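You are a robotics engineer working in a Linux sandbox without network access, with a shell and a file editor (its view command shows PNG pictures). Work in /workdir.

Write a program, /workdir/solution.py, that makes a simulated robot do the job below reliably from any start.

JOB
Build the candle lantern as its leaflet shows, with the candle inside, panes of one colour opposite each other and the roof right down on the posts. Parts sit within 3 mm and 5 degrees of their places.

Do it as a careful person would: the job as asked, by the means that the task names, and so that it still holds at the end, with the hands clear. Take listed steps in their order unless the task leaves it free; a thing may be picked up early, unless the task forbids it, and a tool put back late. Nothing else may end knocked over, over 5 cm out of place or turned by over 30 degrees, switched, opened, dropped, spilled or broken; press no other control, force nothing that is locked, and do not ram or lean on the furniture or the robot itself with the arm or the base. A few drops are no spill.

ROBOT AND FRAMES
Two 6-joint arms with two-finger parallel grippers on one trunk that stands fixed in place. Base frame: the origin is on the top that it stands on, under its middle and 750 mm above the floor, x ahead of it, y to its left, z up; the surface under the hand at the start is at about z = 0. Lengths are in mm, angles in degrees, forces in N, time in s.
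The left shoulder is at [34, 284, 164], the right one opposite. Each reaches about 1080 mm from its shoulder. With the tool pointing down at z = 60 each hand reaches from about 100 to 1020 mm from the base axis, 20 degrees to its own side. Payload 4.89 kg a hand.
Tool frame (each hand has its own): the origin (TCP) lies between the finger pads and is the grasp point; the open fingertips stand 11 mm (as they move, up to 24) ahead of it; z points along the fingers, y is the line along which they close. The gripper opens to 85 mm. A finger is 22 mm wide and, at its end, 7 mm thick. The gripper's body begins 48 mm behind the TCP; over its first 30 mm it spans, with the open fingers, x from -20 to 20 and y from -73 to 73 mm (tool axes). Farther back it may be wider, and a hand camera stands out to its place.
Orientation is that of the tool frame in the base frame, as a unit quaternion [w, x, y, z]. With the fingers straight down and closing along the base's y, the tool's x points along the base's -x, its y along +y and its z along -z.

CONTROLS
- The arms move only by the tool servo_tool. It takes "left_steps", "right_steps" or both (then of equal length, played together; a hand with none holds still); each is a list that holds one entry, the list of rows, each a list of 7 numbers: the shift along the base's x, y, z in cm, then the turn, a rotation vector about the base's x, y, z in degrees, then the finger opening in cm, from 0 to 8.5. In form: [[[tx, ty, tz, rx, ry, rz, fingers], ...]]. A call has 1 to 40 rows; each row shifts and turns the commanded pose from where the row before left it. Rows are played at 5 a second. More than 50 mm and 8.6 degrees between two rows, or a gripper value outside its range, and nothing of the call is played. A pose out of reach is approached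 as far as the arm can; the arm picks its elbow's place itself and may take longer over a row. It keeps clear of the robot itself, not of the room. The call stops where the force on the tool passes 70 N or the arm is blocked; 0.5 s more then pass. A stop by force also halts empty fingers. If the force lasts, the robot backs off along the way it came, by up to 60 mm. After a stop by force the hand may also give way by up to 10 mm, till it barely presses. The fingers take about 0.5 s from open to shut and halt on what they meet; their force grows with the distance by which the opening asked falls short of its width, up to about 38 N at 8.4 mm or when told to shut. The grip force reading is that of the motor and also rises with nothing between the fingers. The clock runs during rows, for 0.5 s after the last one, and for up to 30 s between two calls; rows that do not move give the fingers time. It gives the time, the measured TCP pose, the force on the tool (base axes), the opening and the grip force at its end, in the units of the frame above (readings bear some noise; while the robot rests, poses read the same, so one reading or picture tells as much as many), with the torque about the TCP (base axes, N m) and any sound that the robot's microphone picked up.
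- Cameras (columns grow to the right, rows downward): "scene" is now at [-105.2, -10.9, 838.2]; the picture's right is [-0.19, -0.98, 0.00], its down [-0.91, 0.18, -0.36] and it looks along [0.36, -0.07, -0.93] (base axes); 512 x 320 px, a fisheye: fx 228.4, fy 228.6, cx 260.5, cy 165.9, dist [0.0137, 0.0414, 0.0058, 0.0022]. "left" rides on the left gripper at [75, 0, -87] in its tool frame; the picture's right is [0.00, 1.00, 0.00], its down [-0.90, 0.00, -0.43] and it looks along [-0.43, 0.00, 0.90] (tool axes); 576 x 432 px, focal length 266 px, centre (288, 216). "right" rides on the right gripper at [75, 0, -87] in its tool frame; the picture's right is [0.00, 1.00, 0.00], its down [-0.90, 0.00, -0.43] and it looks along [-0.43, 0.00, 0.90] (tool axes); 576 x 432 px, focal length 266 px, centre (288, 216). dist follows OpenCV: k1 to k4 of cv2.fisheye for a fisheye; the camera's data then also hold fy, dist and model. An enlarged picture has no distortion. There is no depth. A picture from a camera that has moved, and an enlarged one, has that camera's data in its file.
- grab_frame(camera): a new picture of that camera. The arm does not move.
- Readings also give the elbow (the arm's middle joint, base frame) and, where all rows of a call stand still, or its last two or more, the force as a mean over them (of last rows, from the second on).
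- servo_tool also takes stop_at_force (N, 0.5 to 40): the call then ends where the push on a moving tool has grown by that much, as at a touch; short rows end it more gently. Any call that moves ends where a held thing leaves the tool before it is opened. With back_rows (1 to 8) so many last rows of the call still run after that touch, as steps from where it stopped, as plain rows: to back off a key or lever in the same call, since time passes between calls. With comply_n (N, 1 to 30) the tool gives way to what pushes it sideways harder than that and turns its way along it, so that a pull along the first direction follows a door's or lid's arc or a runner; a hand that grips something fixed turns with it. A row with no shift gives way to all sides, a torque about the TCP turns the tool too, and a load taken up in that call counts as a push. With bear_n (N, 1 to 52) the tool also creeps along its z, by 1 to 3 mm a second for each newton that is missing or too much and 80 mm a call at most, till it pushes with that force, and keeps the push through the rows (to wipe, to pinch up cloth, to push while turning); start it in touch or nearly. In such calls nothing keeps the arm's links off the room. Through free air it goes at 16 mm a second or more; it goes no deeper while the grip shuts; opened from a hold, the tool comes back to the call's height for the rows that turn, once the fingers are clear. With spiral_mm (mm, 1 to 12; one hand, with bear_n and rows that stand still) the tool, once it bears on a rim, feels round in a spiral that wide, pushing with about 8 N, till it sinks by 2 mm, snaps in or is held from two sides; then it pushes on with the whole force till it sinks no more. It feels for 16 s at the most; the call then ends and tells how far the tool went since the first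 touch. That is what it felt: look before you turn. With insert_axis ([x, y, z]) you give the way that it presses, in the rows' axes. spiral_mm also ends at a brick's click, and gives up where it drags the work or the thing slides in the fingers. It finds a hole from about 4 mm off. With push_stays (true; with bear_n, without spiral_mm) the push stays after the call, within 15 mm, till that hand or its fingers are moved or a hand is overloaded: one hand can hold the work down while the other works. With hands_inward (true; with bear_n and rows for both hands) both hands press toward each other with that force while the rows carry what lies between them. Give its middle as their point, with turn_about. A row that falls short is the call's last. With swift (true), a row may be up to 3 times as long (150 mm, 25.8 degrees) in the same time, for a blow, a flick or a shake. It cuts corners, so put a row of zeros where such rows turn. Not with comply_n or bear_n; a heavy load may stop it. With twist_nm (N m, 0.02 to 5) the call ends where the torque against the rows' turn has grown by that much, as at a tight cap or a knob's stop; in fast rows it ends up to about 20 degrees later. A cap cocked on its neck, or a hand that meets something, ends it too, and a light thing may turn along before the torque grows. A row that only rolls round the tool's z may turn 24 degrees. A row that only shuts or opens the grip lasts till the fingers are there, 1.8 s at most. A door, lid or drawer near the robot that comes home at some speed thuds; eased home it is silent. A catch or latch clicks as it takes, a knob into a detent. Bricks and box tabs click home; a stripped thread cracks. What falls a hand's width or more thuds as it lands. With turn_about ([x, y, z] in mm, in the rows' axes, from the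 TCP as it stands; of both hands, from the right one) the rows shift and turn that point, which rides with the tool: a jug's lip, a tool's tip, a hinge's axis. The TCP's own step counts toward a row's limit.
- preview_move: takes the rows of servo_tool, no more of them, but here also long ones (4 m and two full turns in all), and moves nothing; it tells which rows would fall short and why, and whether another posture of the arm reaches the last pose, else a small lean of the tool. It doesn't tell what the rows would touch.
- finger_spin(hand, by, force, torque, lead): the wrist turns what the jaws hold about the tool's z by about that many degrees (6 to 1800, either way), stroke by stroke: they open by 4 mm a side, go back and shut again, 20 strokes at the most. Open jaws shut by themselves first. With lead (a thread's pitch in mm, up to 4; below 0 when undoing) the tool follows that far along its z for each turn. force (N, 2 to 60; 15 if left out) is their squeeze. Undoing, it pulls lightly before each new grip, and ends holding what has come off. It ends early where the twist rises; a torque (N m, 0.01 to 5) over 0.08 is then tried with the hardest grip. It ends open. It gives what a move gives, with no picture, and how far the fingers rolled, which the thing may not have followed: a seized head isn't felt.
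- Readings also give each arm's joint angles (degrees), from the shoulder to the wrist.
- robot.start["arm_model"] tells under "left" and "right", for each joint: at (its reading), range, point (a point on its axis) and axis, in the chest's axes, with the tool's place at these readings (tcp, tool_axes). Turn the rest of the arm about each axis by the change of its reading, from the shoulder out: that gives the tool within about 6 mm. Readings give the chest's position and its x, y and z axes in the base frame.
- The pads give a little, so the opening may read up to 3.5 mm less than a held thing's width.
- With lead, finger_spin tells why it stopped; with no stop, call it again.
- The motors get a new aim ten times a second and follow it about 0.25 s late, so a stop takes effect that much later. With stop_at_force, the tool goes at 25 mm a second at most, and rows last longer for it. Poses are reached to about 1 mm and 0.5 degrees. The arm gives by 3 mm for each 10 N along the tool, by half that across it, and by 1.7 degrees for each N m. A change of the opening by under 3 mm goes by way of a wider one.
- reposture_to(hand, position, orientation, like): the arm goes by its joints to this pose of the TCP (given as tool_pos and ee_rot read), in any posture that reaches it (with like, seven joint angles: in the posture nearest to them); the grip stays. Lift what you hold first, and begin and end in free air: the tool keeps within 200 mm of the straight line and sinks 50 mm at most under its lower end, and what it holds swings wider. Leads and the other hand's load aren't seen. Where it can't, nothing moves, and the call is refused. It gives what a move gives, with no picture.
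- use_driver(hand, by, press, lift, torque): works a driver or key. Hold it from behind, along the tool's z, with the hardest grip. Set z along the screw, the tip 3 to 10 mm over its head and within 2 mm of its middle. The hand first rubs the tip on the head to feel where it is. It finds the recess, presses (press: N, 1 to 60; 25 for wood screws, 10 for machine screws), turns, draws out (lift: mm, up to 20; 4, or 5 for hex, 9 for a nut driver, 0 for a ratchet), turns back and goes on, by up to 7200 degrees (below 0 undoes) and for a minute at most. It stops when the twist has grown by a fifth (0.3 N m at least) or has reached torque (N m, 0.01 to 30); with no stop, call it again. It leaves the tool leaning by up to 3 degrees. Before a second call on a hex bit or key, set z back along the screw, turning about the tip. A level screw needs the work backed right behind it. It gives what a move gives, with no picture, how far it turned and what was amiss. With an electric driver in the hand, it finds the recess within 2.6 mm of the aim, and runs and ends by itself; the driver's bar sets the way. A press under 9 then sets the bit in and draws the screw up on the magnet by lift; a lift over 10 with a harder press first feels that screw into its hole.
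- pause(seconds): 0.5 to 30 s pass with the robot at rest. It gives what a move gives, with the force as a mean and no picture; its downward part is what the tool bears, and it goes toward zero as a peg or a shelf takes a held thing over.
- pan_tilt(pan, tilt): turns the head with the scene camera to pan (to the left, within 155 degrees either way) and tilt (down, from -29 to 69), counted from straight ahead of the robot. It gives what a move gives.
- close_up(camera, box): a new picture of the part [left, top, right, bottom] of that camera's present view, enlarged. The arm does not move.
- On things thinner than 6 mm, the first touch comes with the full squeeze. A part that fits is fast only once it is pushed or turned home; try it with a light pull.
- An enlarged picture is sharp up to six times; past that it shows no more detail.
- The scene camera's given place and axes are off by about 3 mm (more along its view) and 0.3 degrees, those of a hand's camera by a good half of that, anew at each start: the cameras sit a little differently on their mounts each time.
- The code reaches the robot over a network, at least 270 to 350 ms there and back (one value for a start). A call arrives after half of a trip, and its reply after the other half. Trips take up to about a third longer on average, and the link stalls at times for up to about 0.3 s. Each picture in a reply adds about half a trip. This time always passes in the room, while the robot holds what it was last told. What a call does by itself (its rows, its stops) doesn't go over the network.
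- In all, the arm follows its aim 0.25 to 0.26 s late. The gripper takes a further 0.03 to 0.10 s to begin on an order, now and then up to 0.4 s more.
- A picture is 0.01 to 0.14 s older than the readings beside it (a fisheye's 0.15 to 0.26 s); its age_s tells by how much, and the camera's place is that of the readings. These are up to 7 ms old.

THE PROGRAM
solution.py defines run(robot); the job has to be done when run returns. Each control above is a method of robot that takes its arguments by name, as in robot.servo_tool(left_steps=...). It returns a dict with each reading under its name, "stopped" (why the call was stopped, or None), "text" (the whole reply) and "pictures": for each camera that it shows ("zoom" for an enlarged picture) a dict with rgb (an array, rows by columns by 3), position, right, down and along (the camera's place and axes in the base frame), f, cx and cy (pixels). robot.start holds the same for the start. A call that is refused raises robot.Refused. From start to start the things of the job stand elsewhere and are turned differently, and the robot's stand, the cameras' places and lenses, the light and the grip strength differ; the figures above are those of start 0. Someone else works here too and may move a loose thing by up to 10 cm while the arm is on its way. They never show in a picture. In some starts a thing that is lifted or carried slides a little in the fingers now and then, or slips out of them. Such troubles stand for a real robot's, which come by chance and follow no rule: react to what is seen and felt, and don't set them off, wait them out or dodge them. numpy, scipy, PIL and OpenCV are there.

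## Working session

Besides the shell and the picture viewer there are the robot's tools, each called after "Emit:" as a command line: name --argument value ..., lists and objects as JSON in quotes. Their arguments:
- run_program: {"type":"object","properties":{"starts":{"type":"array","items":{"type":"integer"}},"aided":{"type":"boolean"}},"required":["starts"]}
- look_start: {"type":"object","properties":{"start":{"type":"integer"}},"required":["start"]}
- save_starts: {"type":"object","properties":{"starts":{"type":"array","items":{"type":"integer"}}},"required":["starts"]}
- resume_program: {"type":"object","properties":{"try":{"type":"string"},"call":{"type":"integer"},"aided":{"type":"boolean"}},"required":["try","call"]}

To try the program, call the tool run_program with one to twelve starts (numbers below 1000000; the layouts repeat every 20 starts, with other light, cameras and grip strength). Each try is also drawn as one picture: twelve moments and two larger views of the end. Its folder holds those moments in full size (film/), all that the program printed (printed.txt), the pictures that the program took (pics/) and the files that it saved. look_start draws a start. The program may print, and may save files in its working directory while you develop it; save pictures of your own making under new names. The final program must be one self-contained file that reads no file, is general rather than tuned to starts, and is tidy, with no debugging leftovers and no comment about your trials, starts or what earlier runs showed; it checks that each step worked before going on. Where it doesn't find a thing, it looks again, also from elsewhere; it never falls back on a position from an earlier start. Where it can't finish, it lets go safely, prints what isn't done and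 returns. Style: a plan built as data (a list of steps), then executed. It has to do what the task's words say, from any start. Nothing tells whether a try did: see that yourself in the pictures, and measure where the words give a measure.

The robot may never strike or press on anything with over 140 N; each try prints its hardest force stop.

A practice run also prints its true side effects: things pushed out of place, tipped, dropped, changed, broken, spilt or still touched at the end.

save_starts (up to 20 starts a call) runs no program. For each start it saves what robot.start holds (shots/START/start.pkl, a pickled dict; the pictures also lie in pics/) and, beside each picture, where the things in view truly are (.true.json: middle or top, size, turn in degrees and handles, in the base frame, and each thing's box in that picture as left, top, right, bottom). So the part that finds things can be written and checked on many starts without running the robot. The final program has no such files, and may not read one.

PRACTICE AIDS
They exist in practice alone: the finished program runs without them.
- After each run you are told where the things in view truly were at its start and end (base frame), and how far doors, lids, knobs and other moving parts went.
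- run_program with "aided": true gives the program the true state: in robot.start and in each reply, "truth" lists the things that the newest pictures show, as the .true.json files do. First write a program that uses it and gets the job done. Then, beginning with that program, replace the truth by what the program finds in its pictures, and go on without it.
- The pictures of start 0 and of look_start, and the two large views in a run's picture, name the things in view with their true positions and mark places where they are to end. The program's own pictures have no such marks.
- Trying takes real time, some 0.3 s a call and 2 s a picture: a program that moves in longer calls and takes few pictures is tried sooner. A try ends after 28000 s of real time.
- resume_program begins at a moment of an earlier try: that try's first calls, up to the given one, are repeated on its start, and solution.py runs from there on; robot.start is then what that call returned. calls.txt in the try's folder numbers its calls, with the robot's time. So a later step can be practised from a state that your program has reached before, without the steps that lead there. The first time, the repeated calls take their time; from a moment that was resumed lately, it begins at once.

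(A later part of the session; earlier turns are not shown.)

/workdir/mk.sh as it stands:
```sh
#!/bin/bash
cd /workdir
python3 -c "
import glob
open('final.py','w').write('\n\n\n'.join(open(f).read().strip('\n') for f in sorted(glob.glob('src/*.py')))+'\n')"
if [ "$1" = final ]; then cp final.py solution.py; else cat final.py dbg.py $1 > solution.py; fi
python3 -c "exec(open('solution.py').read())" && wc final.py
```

Emit:
run_program --starts '[254,236,252,258]' --aided true

```text
start 254: the program ran to its end; ended at 971 s after 621 calls; force stops 0; side effects: none; picture: runs/041_start254/film.png
truly, at the start (base frame, mm): lantern base middle [394.0, -44.0, 14.0], turned 171.0 degrees; lantern post middle [451.0, 122.0, 69.0], turned -93.0 degrees; lantern post middle [455.0, 182.0, 69.0], turned -93.0 degrees; lantern post middle [395.0, 185.0, 69.0], turned -93.0 degrees; lantern post middle [392.0, 125.0, 69.0], turned -93.0 degrees; lantern pane middle [236.0, -220.0, 56.0], turned -87.0 degrees; lantern pane middle [284.0, -217.0, 56.0], turned -87.0 degrees; lantern pane middle [380.0, -213.0, 56.0], turned -87.0 degrees; lantern pane middle [332.0, -215.0, 56.0], turned -87.0 degrees; lantern candle middle [283.0, -120.0, 28.0], turned 62.0 degrees; lantern roof middle [207.0, 38.0, 32.0], turned 132.0 degrees; lantern leaflet middle [612.0, -38.0, 133.0], turned -89.0 degrees; post block middle [423.0, 154.0, 14.0], turned -93.0 degrees; pane block middle [308.0, -216.0, 13.0], turned -87.0 degrees; rod block middle [390.0, 445.0, 20.0], turned -90.0 degrees
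truly, at the end (base frame, mm): lantern base middle [394.0, -44.0, 14.0], turned 171.0 degrees; lantern post middle [427.0, -90.0, 69.0], turned -99.0 degrees; lantern post middle [348.0, -77.0, 69.0], turned -99.0 degrees; lantern post middle [361.0, 2.0, 69.0], turned -99.0 degrees; lantern post middle [440.0, -11.0, 69.0], turned -99.0 degrees; lantern pane middle [400.0, -4.0, 76.0], turned -10.0 degrees; lantern pane middle [355.0, -37.0, 76.0], turned -99.0 degrees; lantern pane middle [388.0, -83.0, 76.0], turned 171.0 degrees; lantern candle middle [393.0, -44.0, 51.0], turned 101.0 degrees; lantern roof middle [393.0, -45.0, 152.0], turned 80.0 degrees; wick rod middle [419.0, 416.0, 71.0], turned 90.0 degrees; wick rod middle [363.0, 418.0, 71.0], turned 90.0 degrees; wick rod middle [361.0, 472.0, 71.0], turned 90.0 degrees; post block middle [422.0, 154.0, 14.0], turned -93.0 degrees; pane block middle [308.0, -216.0, 13.0], turned -87.0 degrees; rod block middle [390.0, 445.0, 20.0], turned -90.0 degrees
roof down on the posts: forced loss
roof down on the posts: forced loss
roof down on the posts: the roof is not right down
The lantern is built.

start 236: the program ran to its end; ended at 806 s after 508 calls; force stops 0; side effects: none; picture: runs/041_start236/film.png
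truly, at the start (base frame, mm): lantern base middle [401.0, -282.0, 14.0], turned 144.0 degrees; lantern post middle [451.0, -111.0, 69.0], turned -93.0 degrees; lantern post middle [454.0, -51.0, 69.0], turned -93.0 degrees; lantern post middle [394.0, -48.0, 69.0], turned -93.0 degrees; lantern post middle [391.0, -108.0, 69.0], turned -93.0 degrees; lantern pane middle [269.0, -553.0, 56.0], turned -66.0 degrees; lantern pane middle [313.0, -534.0, 56.0], turned -66.0 degrees; lantern pane middle [401.0, -495.0, 56.0], turned -66.0 degrees; lantern pane middle [357.0, -515.0, 56.0], turned -66.0 degrees; lantern candle middle [223.0, -273.0, 28.0], turned 58.0 degrees; lantern roof middle [93.0, -236.0, 32.0], turned 100.0 degrees; wick rod middle [419.0, 116.0, 71.0], turned 90.0 degrees; wick rod middle [363.0, 118.0, 71.0], turned 90.0 degrees; lantern leaflet middle [619.0, -227.0, 133.0], turned -88.0 degrees; post block middle [423.0, -80.0, 14.0], turned -93.0 degrees; wick rod middle [417.0, 172.0, 71.0], turned 90.0 degrees
truly, at the end (base frame, mm): lantern base middle [401.0, -282.0, 14.0], turned 144.0 degrees; lantern post middle [392.0, -226.0, 69.0], turned -125.0 degrees; lantern post middle [345.0, -291.0, 69.0], turned -125.0 degrees; lantern pane middle [424.0, -249.0, 76.0], turned -35.0 degrees; lantern pane middle [369.0, -259.0, 76.0], turned 54.0 degrees; lantern roof middle [401.0, -282.0, 152.0], turned -36.0 degrees; wick rod middle [417.0, 172.0, 71.0], turned 90.0 degrees; wick rod middle [361.0, 172.0, 71.0], turned 90.0 degrees; wick rod middle [419.0, 116.0, 71.0], turned 90.0 degrees; wick rod middle [363.0, 118.0, 71.0], turned 90.0 degrees; lantern leaflet middle [619.0, -227.0, 133.0], turned -88.0 degrees; taper rack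 leaflet middle [639.0, 370.0, 133.0], turned -90.0 degrees; rack base middle [390.0, 370.0, 59.0], turned -90.0 degrees; rod block middle [390.0, 145.0, 20.0], turned -90.0 degrees; post block middle [423.0, -80.0, 14.0], turned -93.0 degrees; pouring trough middle [270.0, 370.0, 10.0], turned -90.0 degrees
roof down on the posts: forced loss
roof down on the posts: forced loss
The lantern is built.

start 252: the program ran to its end; ended at 869 s after 547 calls; force stops 0; side effects: none; picture: runs/041_start252/film.png
truly, at the start (base frame, mm): lantern base middle [369.0, -26.0, 14.0], turned -123.0 degrees; lantern post middle [403.0, 194.0, 69.0], turned -86.0 degrees; lantern post middle [399.0, 254.0, 69.0], turned -86.0 degrees; lantern post middle [339.0, 250.0, 69.0], turned -86.0 degrees; lantern post middle [343.0, 190.0, 69.0], turned -86.0 degrees; lantern pane middle [256.0, -265.0, 56.0], turned -86.0 degrees; lantern pane middle [304.0, -261.0, 56.0], turned -86.0 degrees; lantern pane middle [399.0, -254.0, 56.0], turned -86.0 degrees; lantern pane middle [351.0, -258.0, 56.0], turned -86.0 degrees; lantern candle middle [122.0, -96.0, 28.0], turned -124.0 degrees; lantern roof middle [87.0, 136.0, 32.0], turned 121.0 degrees; wick rod middle [369.0, 416.0, 71.0], turned 90.0 degrees; post block middle [371.0, 222.0, 14.0], turned -86.0 degrees; wick rod middle [312.0, 418.0, 71.0], turned 90.0 degrees; lantern leaflet middle [597.0, -59.0, 133.0], turned -92.0 degrees; wick rod middle [367.0, 472.0, 71.0], turned 90.0 degrees
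truly, at the end (base frame, mm): lantern base middle [369.0, -26.0, 14.0], turned -123.0 degrees; lantern post middle [380.0, -82.0, 69.0], turned -123.0 degrees; lantern post middle [424.0, -15.0, 69.0], turned -123.0 degrees; lantern post middle [357.0, 29.0, 69.0], turned -123.0 degrees; lantern post middle [313.0, -38.0, 69.0], turned -123.0 degrees; lantern pane middle [346.0, -59.0, 76.0], turned -33.0 degrees; lantern pane middle [334.0, -5.0, 76.0], turned 57.0 degrees; lantern pane middle [390.0, 7.0, 76.0], turned -33.0 degrees; lantern pane middle [402.0, -49.0, 76.0], turned 57.0 degrees; lantern candle middle [368.0, -26.0, 51.0], turned -129.0 degrees; lantern roof middle [367.0, -26.0, 152.0], turned 147.0 degrees; wick rod middle [369.0, 416.0, 71.0], turned 90.0 degrees; wick rod middle [312.0, 418.0, 71.0], turned 90.0 degrees; wick rod middle [367.0, 472.0, 71.0], turned 90.0 degrees; wick rod middle [311.0, 472.0, 71.0], turned 90.0 degrees; post block middle [371.0, 222.0, 14.0], turned -86.0 degrees
blue pane 2 between the posts: the pane slid in the fingers
roof down on the posts: forced loss
roof down on the posts: forced loss
The lantern is built.

start 258: the program ran to its end; ended at 882 s after 550 calls; force stops 0; side effects: none; picture: runs/041_start258/film.png
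truly, at the start (base frame, mm): lantern base middle [370.0, 15.0, 14.0], turned -39.0 degrees; lantern post middle [462.0, 156.0, 69.0], turned -98.0 degrees; lantern post middle [470.0, 216.0, 69.0], turned -98.0 degrees; lantern post middle [411.0, 224.0, 69.0], turned -98.0 degrees; lantern post middle [402.0, 165.0, 69.0], turned -98.0 degrees; lantern pane middle [260.0, -264.0, 56.0], turned -74.0 degrees; lantern pane middle [306.0, -250.0, 56.0], turned -74.0 degrees; lantern pane middle [398.0, -223.0, 56.0], turned -74.0 degrees; lantern pane middle [352.0, -237.0, 56.0], turned -74.0 degrees; lantern candle middle [349.0, -121.0, 28.0], turned -49.0 degrees; lantern roof middle [144.0, 96.0, 32.0], turned 20.0 degrees; lantern leaflet middle [635.0, 55.0, 133.0], turned -91.0 degrees; wick rod middle [419.0, 416.0, 71.0], turned 90.0 degrees; post block middle [436.0, 190.0, 14.0], turned -98.0 degrees; pane block middle [329.0, -243.0, 13.0], turned -74.0 degrees; wick rod middle [363.0, 418.0, 71.0], turned 90.0 degrees
truly, at the end (base frame, mm): lantern base middle [370.0, 15.0, 14.0], turned -39.0 degrees; lantern post middle [376.0, -42.0, 69.0], turned -129.0 degrees; lantern post middle [426.0, 21.0, 69.0], turned -129.0 degrees; lantern post middle [364.0, 71.0, 69.0], turned -129.0 degrees; lantern post middle [314.0, 9.0, 69.0], turned -129.0 degrees; lantern pane middle [395.0, 46.0, 76.0], turned -39.0 degrees; lantern pane middle [401.0, -11.0, 76.0], turned 51.0 degrees; lantern pane middle [344.0, -16.0, 76.0], turned -40.0 degrees; lantern pane middle [339.0, 40.0, 76.0], turned 51.0 degrees; lantern candle middle [369.0, 15.0, 51.0], turned -19.0 degrees; lantern roof middle [370.0, 15.0, 152.0], turned 51.0 degrees; wick rod middle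 [419.0, 416.0, 71.0], turned 90.0 degrees; wick rod middle [363.0, 418.0, 71.0], turned 90.0 degrees; wick rod middle [417.0, 472.0, 71.0], turned 90.0 degrees; wick rod middle [361.0, 472.0, 71.0], turned 90.0 degrees; post block middle [436.0, 190.0, 14.0], turned -98.0 degrees
candle into the round recess: the candle has moved
roof down on the posts: forced loss
roof down on the posts: forced loss
The lantern is built.
```

```bash
cd /workdir; n=$(grep -n "LOSE roof" runs/041_start254/notes.txt | tail -1 | cut -d: -f1); sed -n "$n,\$p" runs/041_start254/notes.txt | grep -v "REFUSED\|confirm" | cut -c1-170; ./mk.sh final; md5sum solution.py; cp solution.py /tmp/solution_042.py; rm -rf /tmp/src_042; cp -r src /tmp/src_042; python3 -m pyflakes solution.py 2>&1 | head
```

```text
[85 t=742] LOSE roof (0, 0, 0)
[85 t=742] PRINT roof down on the posts: forced loss
[91 t=766] survey [-540.  736.] [('base', [387.0, -37.0], -19), ('lock', [422.0, 154.0], -3), ('rack', [308.0, -216.0], -87)] ['a', 'b', 'b', 'a']
[91 t=766] TAKE roof right [387. -37.] [-19.  -0.   0.] h 65.0
[92 t=781]  track take roof [0.1, 0.99] 202 moved 9.2 err [ 0.6 -0.3  0.2] yaw -0.4 tilt 0
[95 t=800]  slideL roof lean 0 true [-0.  -0.3  0.3] tilt 0 fit [-0.8 -1. ] 0.8 used 0.0 w 26.2
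[96 t=805]  slide roof lean 0 true [-0.3 -0.3  0.1] tilt 0 fit [-0.8 -0.9] 0.8 used 0.0 w 26.2
[97 t=812]  slide roof lean 0 true [-0.3  0.1 -0.1] tilt 1 fit [-0.8 -0.9] 0.8 used 0.0 w 26.2
[97 t=824]  JAM roof [0.3 0.9 5.2] [-0.1  0.8  2.8]
[98 t=830]  slide roof lean 0 true [ 0.1 -0.2 -0.6] tilt 1 fit [-1.1 -0. ] 0.7 used 1.1 w 26.2
[98 t=842]  JAM roof [0.2 0.7 5.9] [0.4 1.1 0. ]
[99 t=849]  slide roof lean 0 true [ 1.  -0.  -1.3] tilt 2 fit [-0.9 -0. ] 0.7 used 0.0 w 26.2
[99 t=860]  JAM roof [ 0.4 -0.6  6.1] [ 0.4 -0.6  0.1]
[100 t=867]  slide roof lean 0 true [ 1.1 -0.2 -1.5] tilt 2 fit [-0.9 -0. ] 0.7 used 0.0 w 26.2
[100 t=880]  insert roof [0.  0.9 3.2] [-0.4  1.3  4.8]
[101 t=887] PRINT roof down on the posts: the roof is not right down
[104 t=899] survey [-540.  736.] [('base', [394.0, -44.0], -10), ('lock', [422.0, 154.0], -3), ('rack', [308.0, -216.0], -87)] ['a', 'b', 'b', 'a']
[104 t=899] TAKE roof right [393.8 -44.4] [-10.  -0.   0.] h 65.0
[105 t=909]  track take roof [0.1, 0.82] 221 moved 11.3 err [-0.2 -3.1 -0.3] yaw 0.4 tilt 5
[108 t=927]  slideL roof lean 0 true [ 0.  -0.4 -3.3] tilt 1 fit [-1.8 -1.6] 0.8 used 0.0 w 26.1
[109 t=932]  slide roof lean -1 true [-0.3 -0.2 -3. ] tilt 1 fit [-1.8 -1.6] 0.7 used 0.0 w 26.1
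[110 t=939]  slide roof lean 0 true [-0.2 -0.1 -3.6] tilt 1 fit [-1.8 -1.7] 0.7 used 0.0 w 26.1
[110 t=951]  insert roof [-0.7 -0.6 -3.4] [ 0.2 -0.6  0. ]
[111 t=958]  check roof 1.0 [-0.4 -0.3  0.5] err [0.8 0.6 0. ] yaw 0.0 tilt 0
[111 t=958] PRINT The lantern is built.
[111 t=971] cpu 94.0
 1390  8588 69775 final.py
1b697242f31bddb8ee463799004c07b3  solution.py
python3.13: No module named pyflakes
```

```bash
cd /workdir && md5sum solution.py /tmp/solution_042.py && wc -l solution.py && ls && ls runs | tail -5
```

```text
1b697242f31bddb8ee463799004c07b3  solution.py
1b697242f31bddb8ee463799004c07b3  /tmp/solution_042.py
1390 solution.py
aided.py
aided2.py
an.py
dbg.py
dev.py
ed.py
exp1.py
exp2.py
exp3.py
explore_lib.py
final.py
layouts.txt
lm.py
logs.py
mk.sh
mont.py
mounts.pkl
pics
runs
shots
solution.py
src
start0
survey_dev.py
t1.py
t10.py
t11.py
t12.py
t13.py
t14.py
t15.py
t16.py
t17.py
t18.py
t19.py
t2.py
t20.py
t21.py
t22.py
t23.py
t24.py
t25.py
t26.py
t27.py
t28.py
t29.py
t3.py
t30.py
t31.py
t32.py
t33.py
t34.py
t35.py
t36.py
t37.py
t38.py
t39.py
t4.py
t40.py
t41.py
t42.py
t43.py
t44.py
t45.py
t46.py
t47.py
t5.py
t6.py
t7.py
t8.py
t9.py
transfer_dev.py
x_all.py
x_cock.py
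x_drop.py
x_lost.py
x_roof.py
040_start257
041_start236
041_start252
041_start254
041_start258
```

```bash
cd /workdir && sed -n 1,420p solution.py
```

```text
"""Builds the candle lantern as its leaflet shows: candle, four posts, amber panes, blue panes, roof.

The kit is found in the cameras' pictures, roughly by its colours and then exactly by its outlines. For each step
of PLAN an arm, a hold and a clear way are chosen. The part is taken, looked at in the fingers, felt into its seat
and looked at again. After any trouble the table is surveyed anew and the step is repeated.
"""
import heapq
import itertools
from contextlib import contextmanager
from dataclasses import dataclass, field
from functools import cache

import cv2
import numpy as np
from scipy.optimize import least_squares
from scipy.spatial import ConvexHull
from scipy.spatial.transform import Rotation

# ---------------------------------------------------------------- frames (mm, degrees)

X, Y, Z = np.eye(3)
DOWN = np.diag([-1.0, 1.0, -1.0])


class Trouble(Exception):
    """A step did not go as it should; it may be tried again."""


def turn(vector):
    """Rotation matrix of a rotation vector."""
    return cv2.Rodrigues(np.radians(np.array(vector, float)))[0]


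def turn_vector(matrix):
    return Rotation.from_matrix(matrix).as_rotvec(degrees=True)


def wrap(angle, period=360.0):
    return (angle + period / 2) % period - period / 2


def length(vector):
    return np.linalg.norm(vector, axis=-1)


def unit(vector):
    return vector / np.maximum(length(vector), 1e-9)[..., None]


class Pose:
    """A place p and axes R (as columns)."""

    def __init__(self, p=(0, 0, 0), R=np.eye(3)):
        self.p, self.R = np.array(p, float), np.array(R, float)

    def __call__(self, points):
        return np.asarray(points, float) @ self.R.T + self.p

    def __mul__(self, other):
        return Pose(self(other.p), self.R @ other.R)

    def inverse(self):
        back = np.linalg.inv(self.R)
        return Pose(-back @ self.p, back)

    def shifted(self, by):
        return Pose(self.p + by, self.R)

    def at_height(self, z):
        return Pose([self.p[0], self.p[1], z], self.R)

    def nudged(self, step):
        """The pose after a shift and a turn (six numbers) in its own axes."""
        return self * Pose(step[:3], turn(step[3:]))

    @property
    def yaw(self):
        return np.degrees(np.arctan2(self.R[1, 0] - self.R[0, 1], self.R[0, 0] + self.R[1, 1]))


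def upright(x, y, z=0.0, yaw=0.0):
    return Pose([x, y, z], turn(Z * yaw))


def angle_between(a, b):
    return np.degrees(np.arccos(np.clip(((a.R * b.R).sum() - 1) / 2, -1, 1)))


def hand_pose(p, yaw, lean=0.0, roll=0.0):
    """Fingers down, turned by yaw, then leaning about the closing line (camera up if positive)."""
    return Pose(p, turn(Z * yaw) @ turn(Y * lean) @ turn(X * roll) @ DOWN)


def hand_angles(pose):
    """Yaw, lean and roll."""
    R = pose.R @ DOWN
    return np.degrees([np.arctan2(R[1, 0], R[0, 0]), np.arcsin(np.clip(-R[2, 0], -1, 1)), np.arctan2(R[2, 1], R[2, 2])])


# ---------------------------------------------------------------- the kit

QUARTERS = [upright(0, 0, 0, yaw) for yaw in (0, 90, 180, 270)]
BLOCK_SOCKETS = [quarter * upright(30, 30, 9) for quarter in QUARTERS]
RACK_SLOTS = [upright(0, y, 8) for y in (-72, -24, 24, 72)]
RECESS = upright(0, 0, 23)
BASE_SOCKETS = [quarter * upright(40, 40, 9) for quarter in QUARTERS]
GROOVES = [quarter * upright(0, 40, 28) for quarter in QUARTERS]
POST_TOPS = upright(0, 0, 120)


def rectangle(long, wide, z, at=(0, 0)):
    return [(at[0] + i * long / 2, at[1] + j * wide / 2, z) for i, j in ((1, 1), (-1, 1), (-1, -1), (1, -1))]


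def circle(diameter, z):
    return [(diameter / 2 * np.cos(a), diameter / 2 * np.sin(a), z) for a in np.radians(range(0, 360, 15))]


class Solid:
    """A convex piece of one stuff, given by rings of corners."""

    def __init__(self, stuff, *rings):
        self.stuff, self.corners = stuff, np.vstack(rings).astype(float)
        self.planes = np.unique(ConvexHull(self.corners).equations.round(4), axis=0)


def box(stuff, long, wide, low, high, at=(0, 0)):
    return Solid(stuff, rectangle(long, wide, low, at), rectangle(long, wide, high, at))


@dataclass(eq=False)
class Kind:
    """A sort of thing. Its origin is the middle of its foot."""
    name: str
    size: tuple
    symmetry: int               # it looks the same after a turn by this angle
    solids: list = ()
    signs: dict = None          # for each tint, points of it that show the tint ("no ..." for those that don't)
    grip_height: float = 0      # of the grasp point above the foot
    width: float = 0            # between the fingers
    opening: float = 0          # of the fingers round it
    depth: float = 0            # how far a part travels inside its seat in the lantern, or in this holder
    rises: tuple = (0,)         # by how much higher it may be gripped
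    most_lean: int = 32         # of the hand that grips it

    def balls(self):
        """Rows of x, y, z and radius, in its own axes, that about fill it."""
        size = np.array(self.size, float)
        radius = max(10, size.min() / 2)
        lines = [np.linspace(-half, half, 1 + int(np.ceil(half / radius)))
                 for half in np.maximum(size / 2 - radius * 0.7, 0)]
        return np.array([[x, y, z + size[2] / 2, radius] for x, y, z in itertools.product(*lines)])


def border(long, wide, z):
    """Points along the sides of a rectangle."""
    return [(i * long / 2, j * wide / 2, z) for k in (-0.7, 0, 0.7) for i, j in ((k, 1), (k, -1), (1, k), (-1, k))]


BASE = Kind("base", (116, 116, 28), 90,
            [box("slate", 116, 116, 0, 27.4)] + [box("hole", 13.8, 13.8, 27.4, 27.5, seat.p) for seat in BASE_SOCKETS],
            {"slate": border(104, 104, 28), "no slate": border(140, 140, 28), "spot": rectangle(80, 80, 28)})
BLOCK = Kind("post block", (104, 104, 28), 90,
             [box("wood", 104.5, 104.5, 0, 28)] + [box("hole", 13.8, 13.8, 28, 28.1, seat.p) for seat in BLOCK_SOCKETS],
             {"wood": border(92, 92, 28), "no wood": border(128, 128, 28)}, depth=19)
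RACK = Kind("pane rack", (92, 192, 26), 180,
            [box("wood", 92.5, 193, 0, 26.2)] + [box("hole", 72, 4.4, 26.2, 26.3, seat.p) for seat in RACK_SLOTS],
            {"wood": border(80, 180, 28) + border(80, 90, 28), "no wood": border(116, 216, 28)}, depth=18)
CANDLE = Kind("candle", (40, 40, 55), 30,
              [Solid("wax", circle(37, 0), circle(40, 1.5), circle(40, 54.5), circle(39, 55))],
              {"wax": circle(28, 55)[::3], "no wax": circle(60, 55)[::3]},
              grip_height=38, width=40, opening=62, depth=5, most_lean=48)
POST = Kind("post", (18, 18, 119), 90,
            [box("dark", 12.5, 12.5, 0, 19), box("dark", 8, 8, 19, 119)]
            + [Solid("dark", *(rectangle(side, side, z, quarter([5.5, 5.5, 0])) for side, z in
                               ((7, 19), (7, 115), (4, 119)))) for quarter in QUARTERS],
            {"dark": [(0, 0, 46), (0, 0, 101)]}, grip_height=100, width=18, opening=36, depth=19)
PANE = Kind("pane", (70, 3, 96), 180, [box("glass", 70, 3, 0, 96)], {},
            grip_height=84, width=3, opening=20, depth=100, rises=(0, 15))
ROOF = Kind("roof", (107, 107, 64), 90,
            [Solid("copper", rectangle(106.5, 106.5, 0), rectangle(106.5, 106.5, 11), rectangle(30, 30, 40)),
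             box("copper", 26, 26, 40, 64)],
            {"copper": border(90, 90, 14) + rectangle(50, 50, 28), "no copper": border(128, 128, 14)},
            grip_height=65, width=26, opening=50, depth=8)


@dataclass(eq=False)
class Thing:
    kind: Kind
    place: Pose = None          # in the axes of what carries it; None until it is found
    on: object = None           # another thing or an arm; None for the table
    colour: str = ""
    taken: float = 0            # how far along the fingers its foot was when they shut
    chances: dict = field(default_factory=dict)     # that it is in this holder and seat, should it get lost

    @property
    def found(self):
        return self.place is not None and getattr(self.on, "found", True)

    @property
    def pose(self):
        return self.on.pose * self.place if self.on else self.place

    @pose.setter
    def pose(self, pose):
        self.place = self.on.pose.inverse() * pose if self.on else pose

    @property
    def slide(self):
        return self.place.p[2] - self.taken

    @property
    def middle(self):
        return self.pose(Z * self.kind.size[2] / 2)

    @property
    def corners(self):
        long, wide, high = self.kind.size
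        return self.pose(rectangle(long, wide, 0) + rectangle(long, wide, high))

    def distance(self, points):
        """From the box round the thing."""
        beyond = np.abs((points - self.middle) @ self.pose.R) - np.array(self.kind.size) / 2
        return length(np.maximum(beyond, 0)) + np.minimum(beyond.max(-1), 0)


# ---------------------------------------------------------------- measuring by outlines

CAMERA_MOUNT = Pose([75, 0, -88], turn(-25.47 * Y) @ turn(90 * Z))
MOUNT_DOUBT = np.array([2, 2, 2, 0.25, 0.25, 0.25])
WIDE_OPEN = 85.0
BRIGHT, WARM, RED = np.array([[1 / 3, 1 / 3, 1 / 3], [1, 0, -1], [1, -1, 0]])
# For each stuff: the mix of log colours that steps up by 1 or more at its outline, except against these.
CUES = {"dark": (-BRIGHT / 0.25, ("hole", "hand")),
        "hole": (-BRIGHT / 0.2, ("dark", "hand")),
        "wood": (WARM / 0.25, ("dark", "hole", "amber", "copper")),
        "copper": ((WARM + RED) / 0.6, ("amber",)),
        "wax": ((WARM + BRIGHT) / 0.25, ("wood", "amber", "copper")),
        "amber": (WARM / 0.2, ("copper",)),
        "blue": (-WARM / 0.2, ())}


def fingertip(opening):
    return 24 - 13 * (opening / WIDE_OPEN) ** 2


def gripper(opening):
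    """The gripper's shape, in the tool's axes."""
    half, tip = opening / 2, fingertip(opening)
    finger = [(22, half, half + 7.5, tip), (23, half, half + 19, tip - 38)]
    links = [(39, half + 1, half + 16, tip - 44), (40, 6, 20, -82), (26, half + 18, half + 37, tip - 52),
             (26, 40, 62, -90)]
    solids = [Solid("hand", *(rectangle(wide, outer - inner, z, (0, side * (inner + outer) / 2))
                              for wide, inner, outer, z in rings)) for side in (1, -1) for rings in (finger, links)]
    return Kind("gripper", (40, 146, 100), 180, solids + [box("hand", 75, 80, -140, -78)])


class View:
    """A picture and the camera that took it."""

    def __init__(self, picture, arm=None):
        self.logs = np.log(picture["rgb"].astype(np.float32) + 15)
        self.size = np.array(self.logs.shape[1::-1])
        self.f, self.centre = picture["f"], np.array([picture["cx"], picture["cy"]]) - 0.5
        self.camera = Pose(picture["position"], np.transpose([picture[axis] for axis in ("right", "down", "along")]))
        self.hand, self.slopes = [], {}
        if arm:
            self.tool, self.camera = arm.pose, arm.pose * arm.mount
            self.hand = [Thing(gripper(arm.width), arm.pose)]

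    def project(self, points, camera=None):
        local = (camera or self.camera).inverse()(points)
        return local[..., :2] / np.maximum(local[..., 2:], 1) * self.f + self.centre

    def shows(self, pixels, margin=4):
        return ((pixels > margin) & (pixels < self.size - 1 - margin)).all(-1)

    def cast(self, pixels, things):
        """The distance and the stuff of what is seen at each pixel."""
        rays = unit(np.column_stack([(pixels - self.centre) / self.f, np.ones(len(pixels))])) @ self.camera.R.T
        distances, stuffs = [np.full(len(pixels), 1e4)], ["table"]
        for thing in things + self.hand:
            pose = thing.pose
            eye, local = pose.inverse()(self.camera.p), rays @ pose.R
            for solid in thing.kind.solids:
                facing = solid.planes[:, :3] @ local.T + 1e-12
                reach = -(solid.planes[:, :3] @ eye + solid.planes[:, 3])[:, None] / facing
                enter, leave = np.where(facing < 0, reach, 0).max(0), np.where(facing > 0, reach, 1e4).min(0)
                distances.append(np.where(enter < leave, enter, np.inf))
                stuffs.append(thing.colour or solid.stuff)
        return np.min(distances, 0), np.array(stuffs)[np.argmin(distances, 0)]

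    def steps(self, edges, pixels, blur):
        """The step in each edge point's cue, into its solid, at these pixels (trial, point, 2)."""
        found = np.zeros(pixels.shape[:2])
        for stuff in set(edges.stuffs):
            if (stuff, blur) not in self.slopes:
                cue = cv2.GaussianBlur(self.logs @ CUES[stuff][0].astype(np.float32), (0, 0), blur)
                slopes = [cv2.Scharr(cue, -1, *order) for order in ((1, 0), (0, 1))]
                self.slopes[stuff, blur] = np.dstack(slopes) * np.float32(np.hypot(blur, 1.2) * 2.5 / 32)
            own = edges.stuffs == stuff
            slope = cv2.remap(self.slopes[stuff, blur], pixels[:, own].astype(np.float32), None, cv2.INTER_CUBIC)
            found[:, own] = -(slope * edges.normals[own]).sum(-1)
        return found


class Edges:
    """Points of a thing's outline, and of what stands on it, that a view should show."""

    def __init__(self, view, things, subject, ends=False):
        """With ends: only the outline's upper and lower end in the picture, and each counts as much."""
        points, normals, stuffs = [np.zeros((0, 3))], [np.zeros((0, 2))], []
        for thing in [subject] + [thing for thing in things if thing.on is subject and thing.kind is POST]:
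            for solid in thing.kind.solids:
                stuff, corners = thing.colour or solid.stuff, thing.pose(solid.corners)
                if stuff not in CUES or view.camera.inverse()(corners)[:, 2].min() < 20:
                    continue
                pixels = view.project(corners)
                hull = cv2.convexHull(pixels.astype(np.float32), returnPoints=False)[:, 0]
                for a, b in zip(hull, np.roll(hull, -1)):
                    along = pixels[b] - pixels[a]
                    count = int(min(length(along), 400) / (3 if ends else 5) + 0.75)
                    shares = (np.arange(count) + 0.5) / max(count, 1)
                    points.append(corners[a] + np.outer(shares, corners[b] - corners[a]))
                    normals.append(np.tile(unit(along)[::-1] * [1, -1], (count, 1)))
                    stuffs += [stuff] * count
        points, normals, stuffs = np.vstack(points), np.vstack(normals), np.array(stuffs, str)
        pixels = view.project(points)
        (_, distance), (inside, outside) = (np.split(part, 2) for part in
                                            view.cast(np.vstack([pixels - normals, pixels + 3 * normals]), things))
        keep = view.shows(pixels) & (inside == stuffs) & (outside != stuffs)
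        keep &= distance > length(points - view.camera.p) - 10
        for stuff, (_, rivals) in CUES.items():
            keep &= (stuffs != stuff) | ~np.isin(outside, rivals)
        if ends:
            keep &= np.abs(normals[:, 1]) > 0.7
        self.view, self.normals, self.stuffs = view, normals[keep], stuffs[keep]
        group = (self.normals[:, 1] > 0).astype(int) * ends
        self.shares = 1 / np.bincount(group, minlength=1)[group] / max(len(set(group)), 1)
        self.points = subject.pose.inverse()(points[keep])
        play = np.where(self.stuffs == "dark", 0.9, 0.4)        # the posts stand loosely in their sockets
        self.slack = np.maximum(1, play * view.f / length(points[keep] - view.camera.p))

    def match(self, pose, reach=3.0):
        """Finds the picture's edge next to each point, and how clear it is."""
        offsets = np.arange(-reach, reach + 0.01, 0.2)
        pixels = self.view.project(pose(self.points)) + np.outer(offsets, self.slack)[..., None] * self.normals
        steps = self.view.steps(self, pixels, 1.0)
        self.found = pixels[steps.argmax(0), np.arange(len(self.points))]
        self.strengths = np.maximum(steps.max(0), 0) * (np.abs(offsets[steps.argmax(0)]) < reach - 0.1)
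        self.weights = np.minimum(self.strengths, 1)

    def misses(self, pose, camera=None):
        return ((self.view.project(pose(self.points), camera) - self.found) * self.normals).sum(1) / self.slack


@dataclass
class Fit:
    pose: Pose
    support: float = 0          # the share of the outline that is where it should be
    contrast: float = 0         # the same, with each point counted by how stark its edge is
    edges: Edges = None


def fit(view, things, subject, spans, pivot=None, ends=False):
    """Lays a thing's outline on a view, by shifts and turns of up to spans in the pivot's axes."""
    kept, start = subject.place, subject.pose
    pivot = pivot or start
    axes = np.diag(np.array(spans, float))[np.nonzero(spans)]

    def pose_at(shares):
        return pivot.nudged(shares @ axes) * pivot.inverse() * start

    shares, scales, stride = np.zeros(len(axes)), np.ones(len(axes)), np.inf
    while True:
        subject.place = kept * start.inverse() * pose_at(shares)
        edges = Edges(view, things, subject, ends)
        subject.place = kept
        if len(edges.points) < (2 if ends else 12):
            return Fit(start)
        if stride <= 1.5:
            break
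        pixels = view.project(pose_at(shares)(edges.points))
        drifts = np.array([view.project(pose_at(shares + axis)(edges.points)) - pixels for axis in np.diag(scales)])
        reaches = np.maximum(length(drifts).max(1), 1)
        stride = max(1, (np.prod(2 * reaches) * max(len(pixels), 30) / 150000) ** (1 / len(axes)))
        counts = np.ceil(reaches / stride).astype(int)
        grid = np.array(list(itertools.product(*(np.linspace(-1, 1, 2 * count + 1) for count in counts))))
        steps = view.steps(edges, pixels + np.tensordot(grid, drifts, 1), max(1, round(0.5 * stride)))
        trials = shares + grid * scales
        scores = np.tanh(np.maximum(steps, -0.5) / 2.5) @ edges.shares - 0.08 * (trials ** 2).sum(1)
        shares = np.clip(trials[scores.argmax()], -2, 2)
        scales *= np.minimum(1.3 / counts, 0.7)
    worth = np.sqrt(edges.shares * min(len(edges.shares), 4 if ends else 100))
    for reach in (3.0, 2.0):
        edges.match(pose_at(shares), reach)
        shares = least_squares(lambda x: np.append(edges.misses(pose_at(x)) * edges.weights * worth, x), shares,
                               bounds=(-2.5, 2.5), loss="soft_l1", f_scale=0.7, xtol=1e-3).x
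    pose = pose_at(shares)
    shares = edges.shares * (np.abs(edges.misses(pose)) < 1.5)
    return Fit(pose, (edges.weights > 0.5) @ shares, np.tanh(edges.strengths / 2.5) @ shares, edges)


def adjust_mount(mount, fits):
    """The camera's place on the tool, and the pose of a thing on the table, from fits of it in several views."""
    def pose_at(x):
        return fits[0].pose.at_height(0).nudged([x[6], x[7], 0, 0, 0, x[8]])

    def misses(x):
        return np.concatenate([x[:6] / MOUNT_DOUBT * 2] + [
            edges.misses(pose_at(x), edges.view.tool * mount.nudged(x[:6])) * edges.weights
            for edges in (one.edges for one in fits)])

    x = least_squares(misses, least_squares(misses, np.zeros(9)).x, loss="soft_l1", f_scale=0.7).x
    return mount.nudged(x[:6]), pose_at(x)


# ---------------------------------------------------------------- the arms

UPPER_ARM, FOREARM, WRIST_OFFSET, WRIST_LINK, HAND_LENGTH = 425, 392, 134, 100, 242
```

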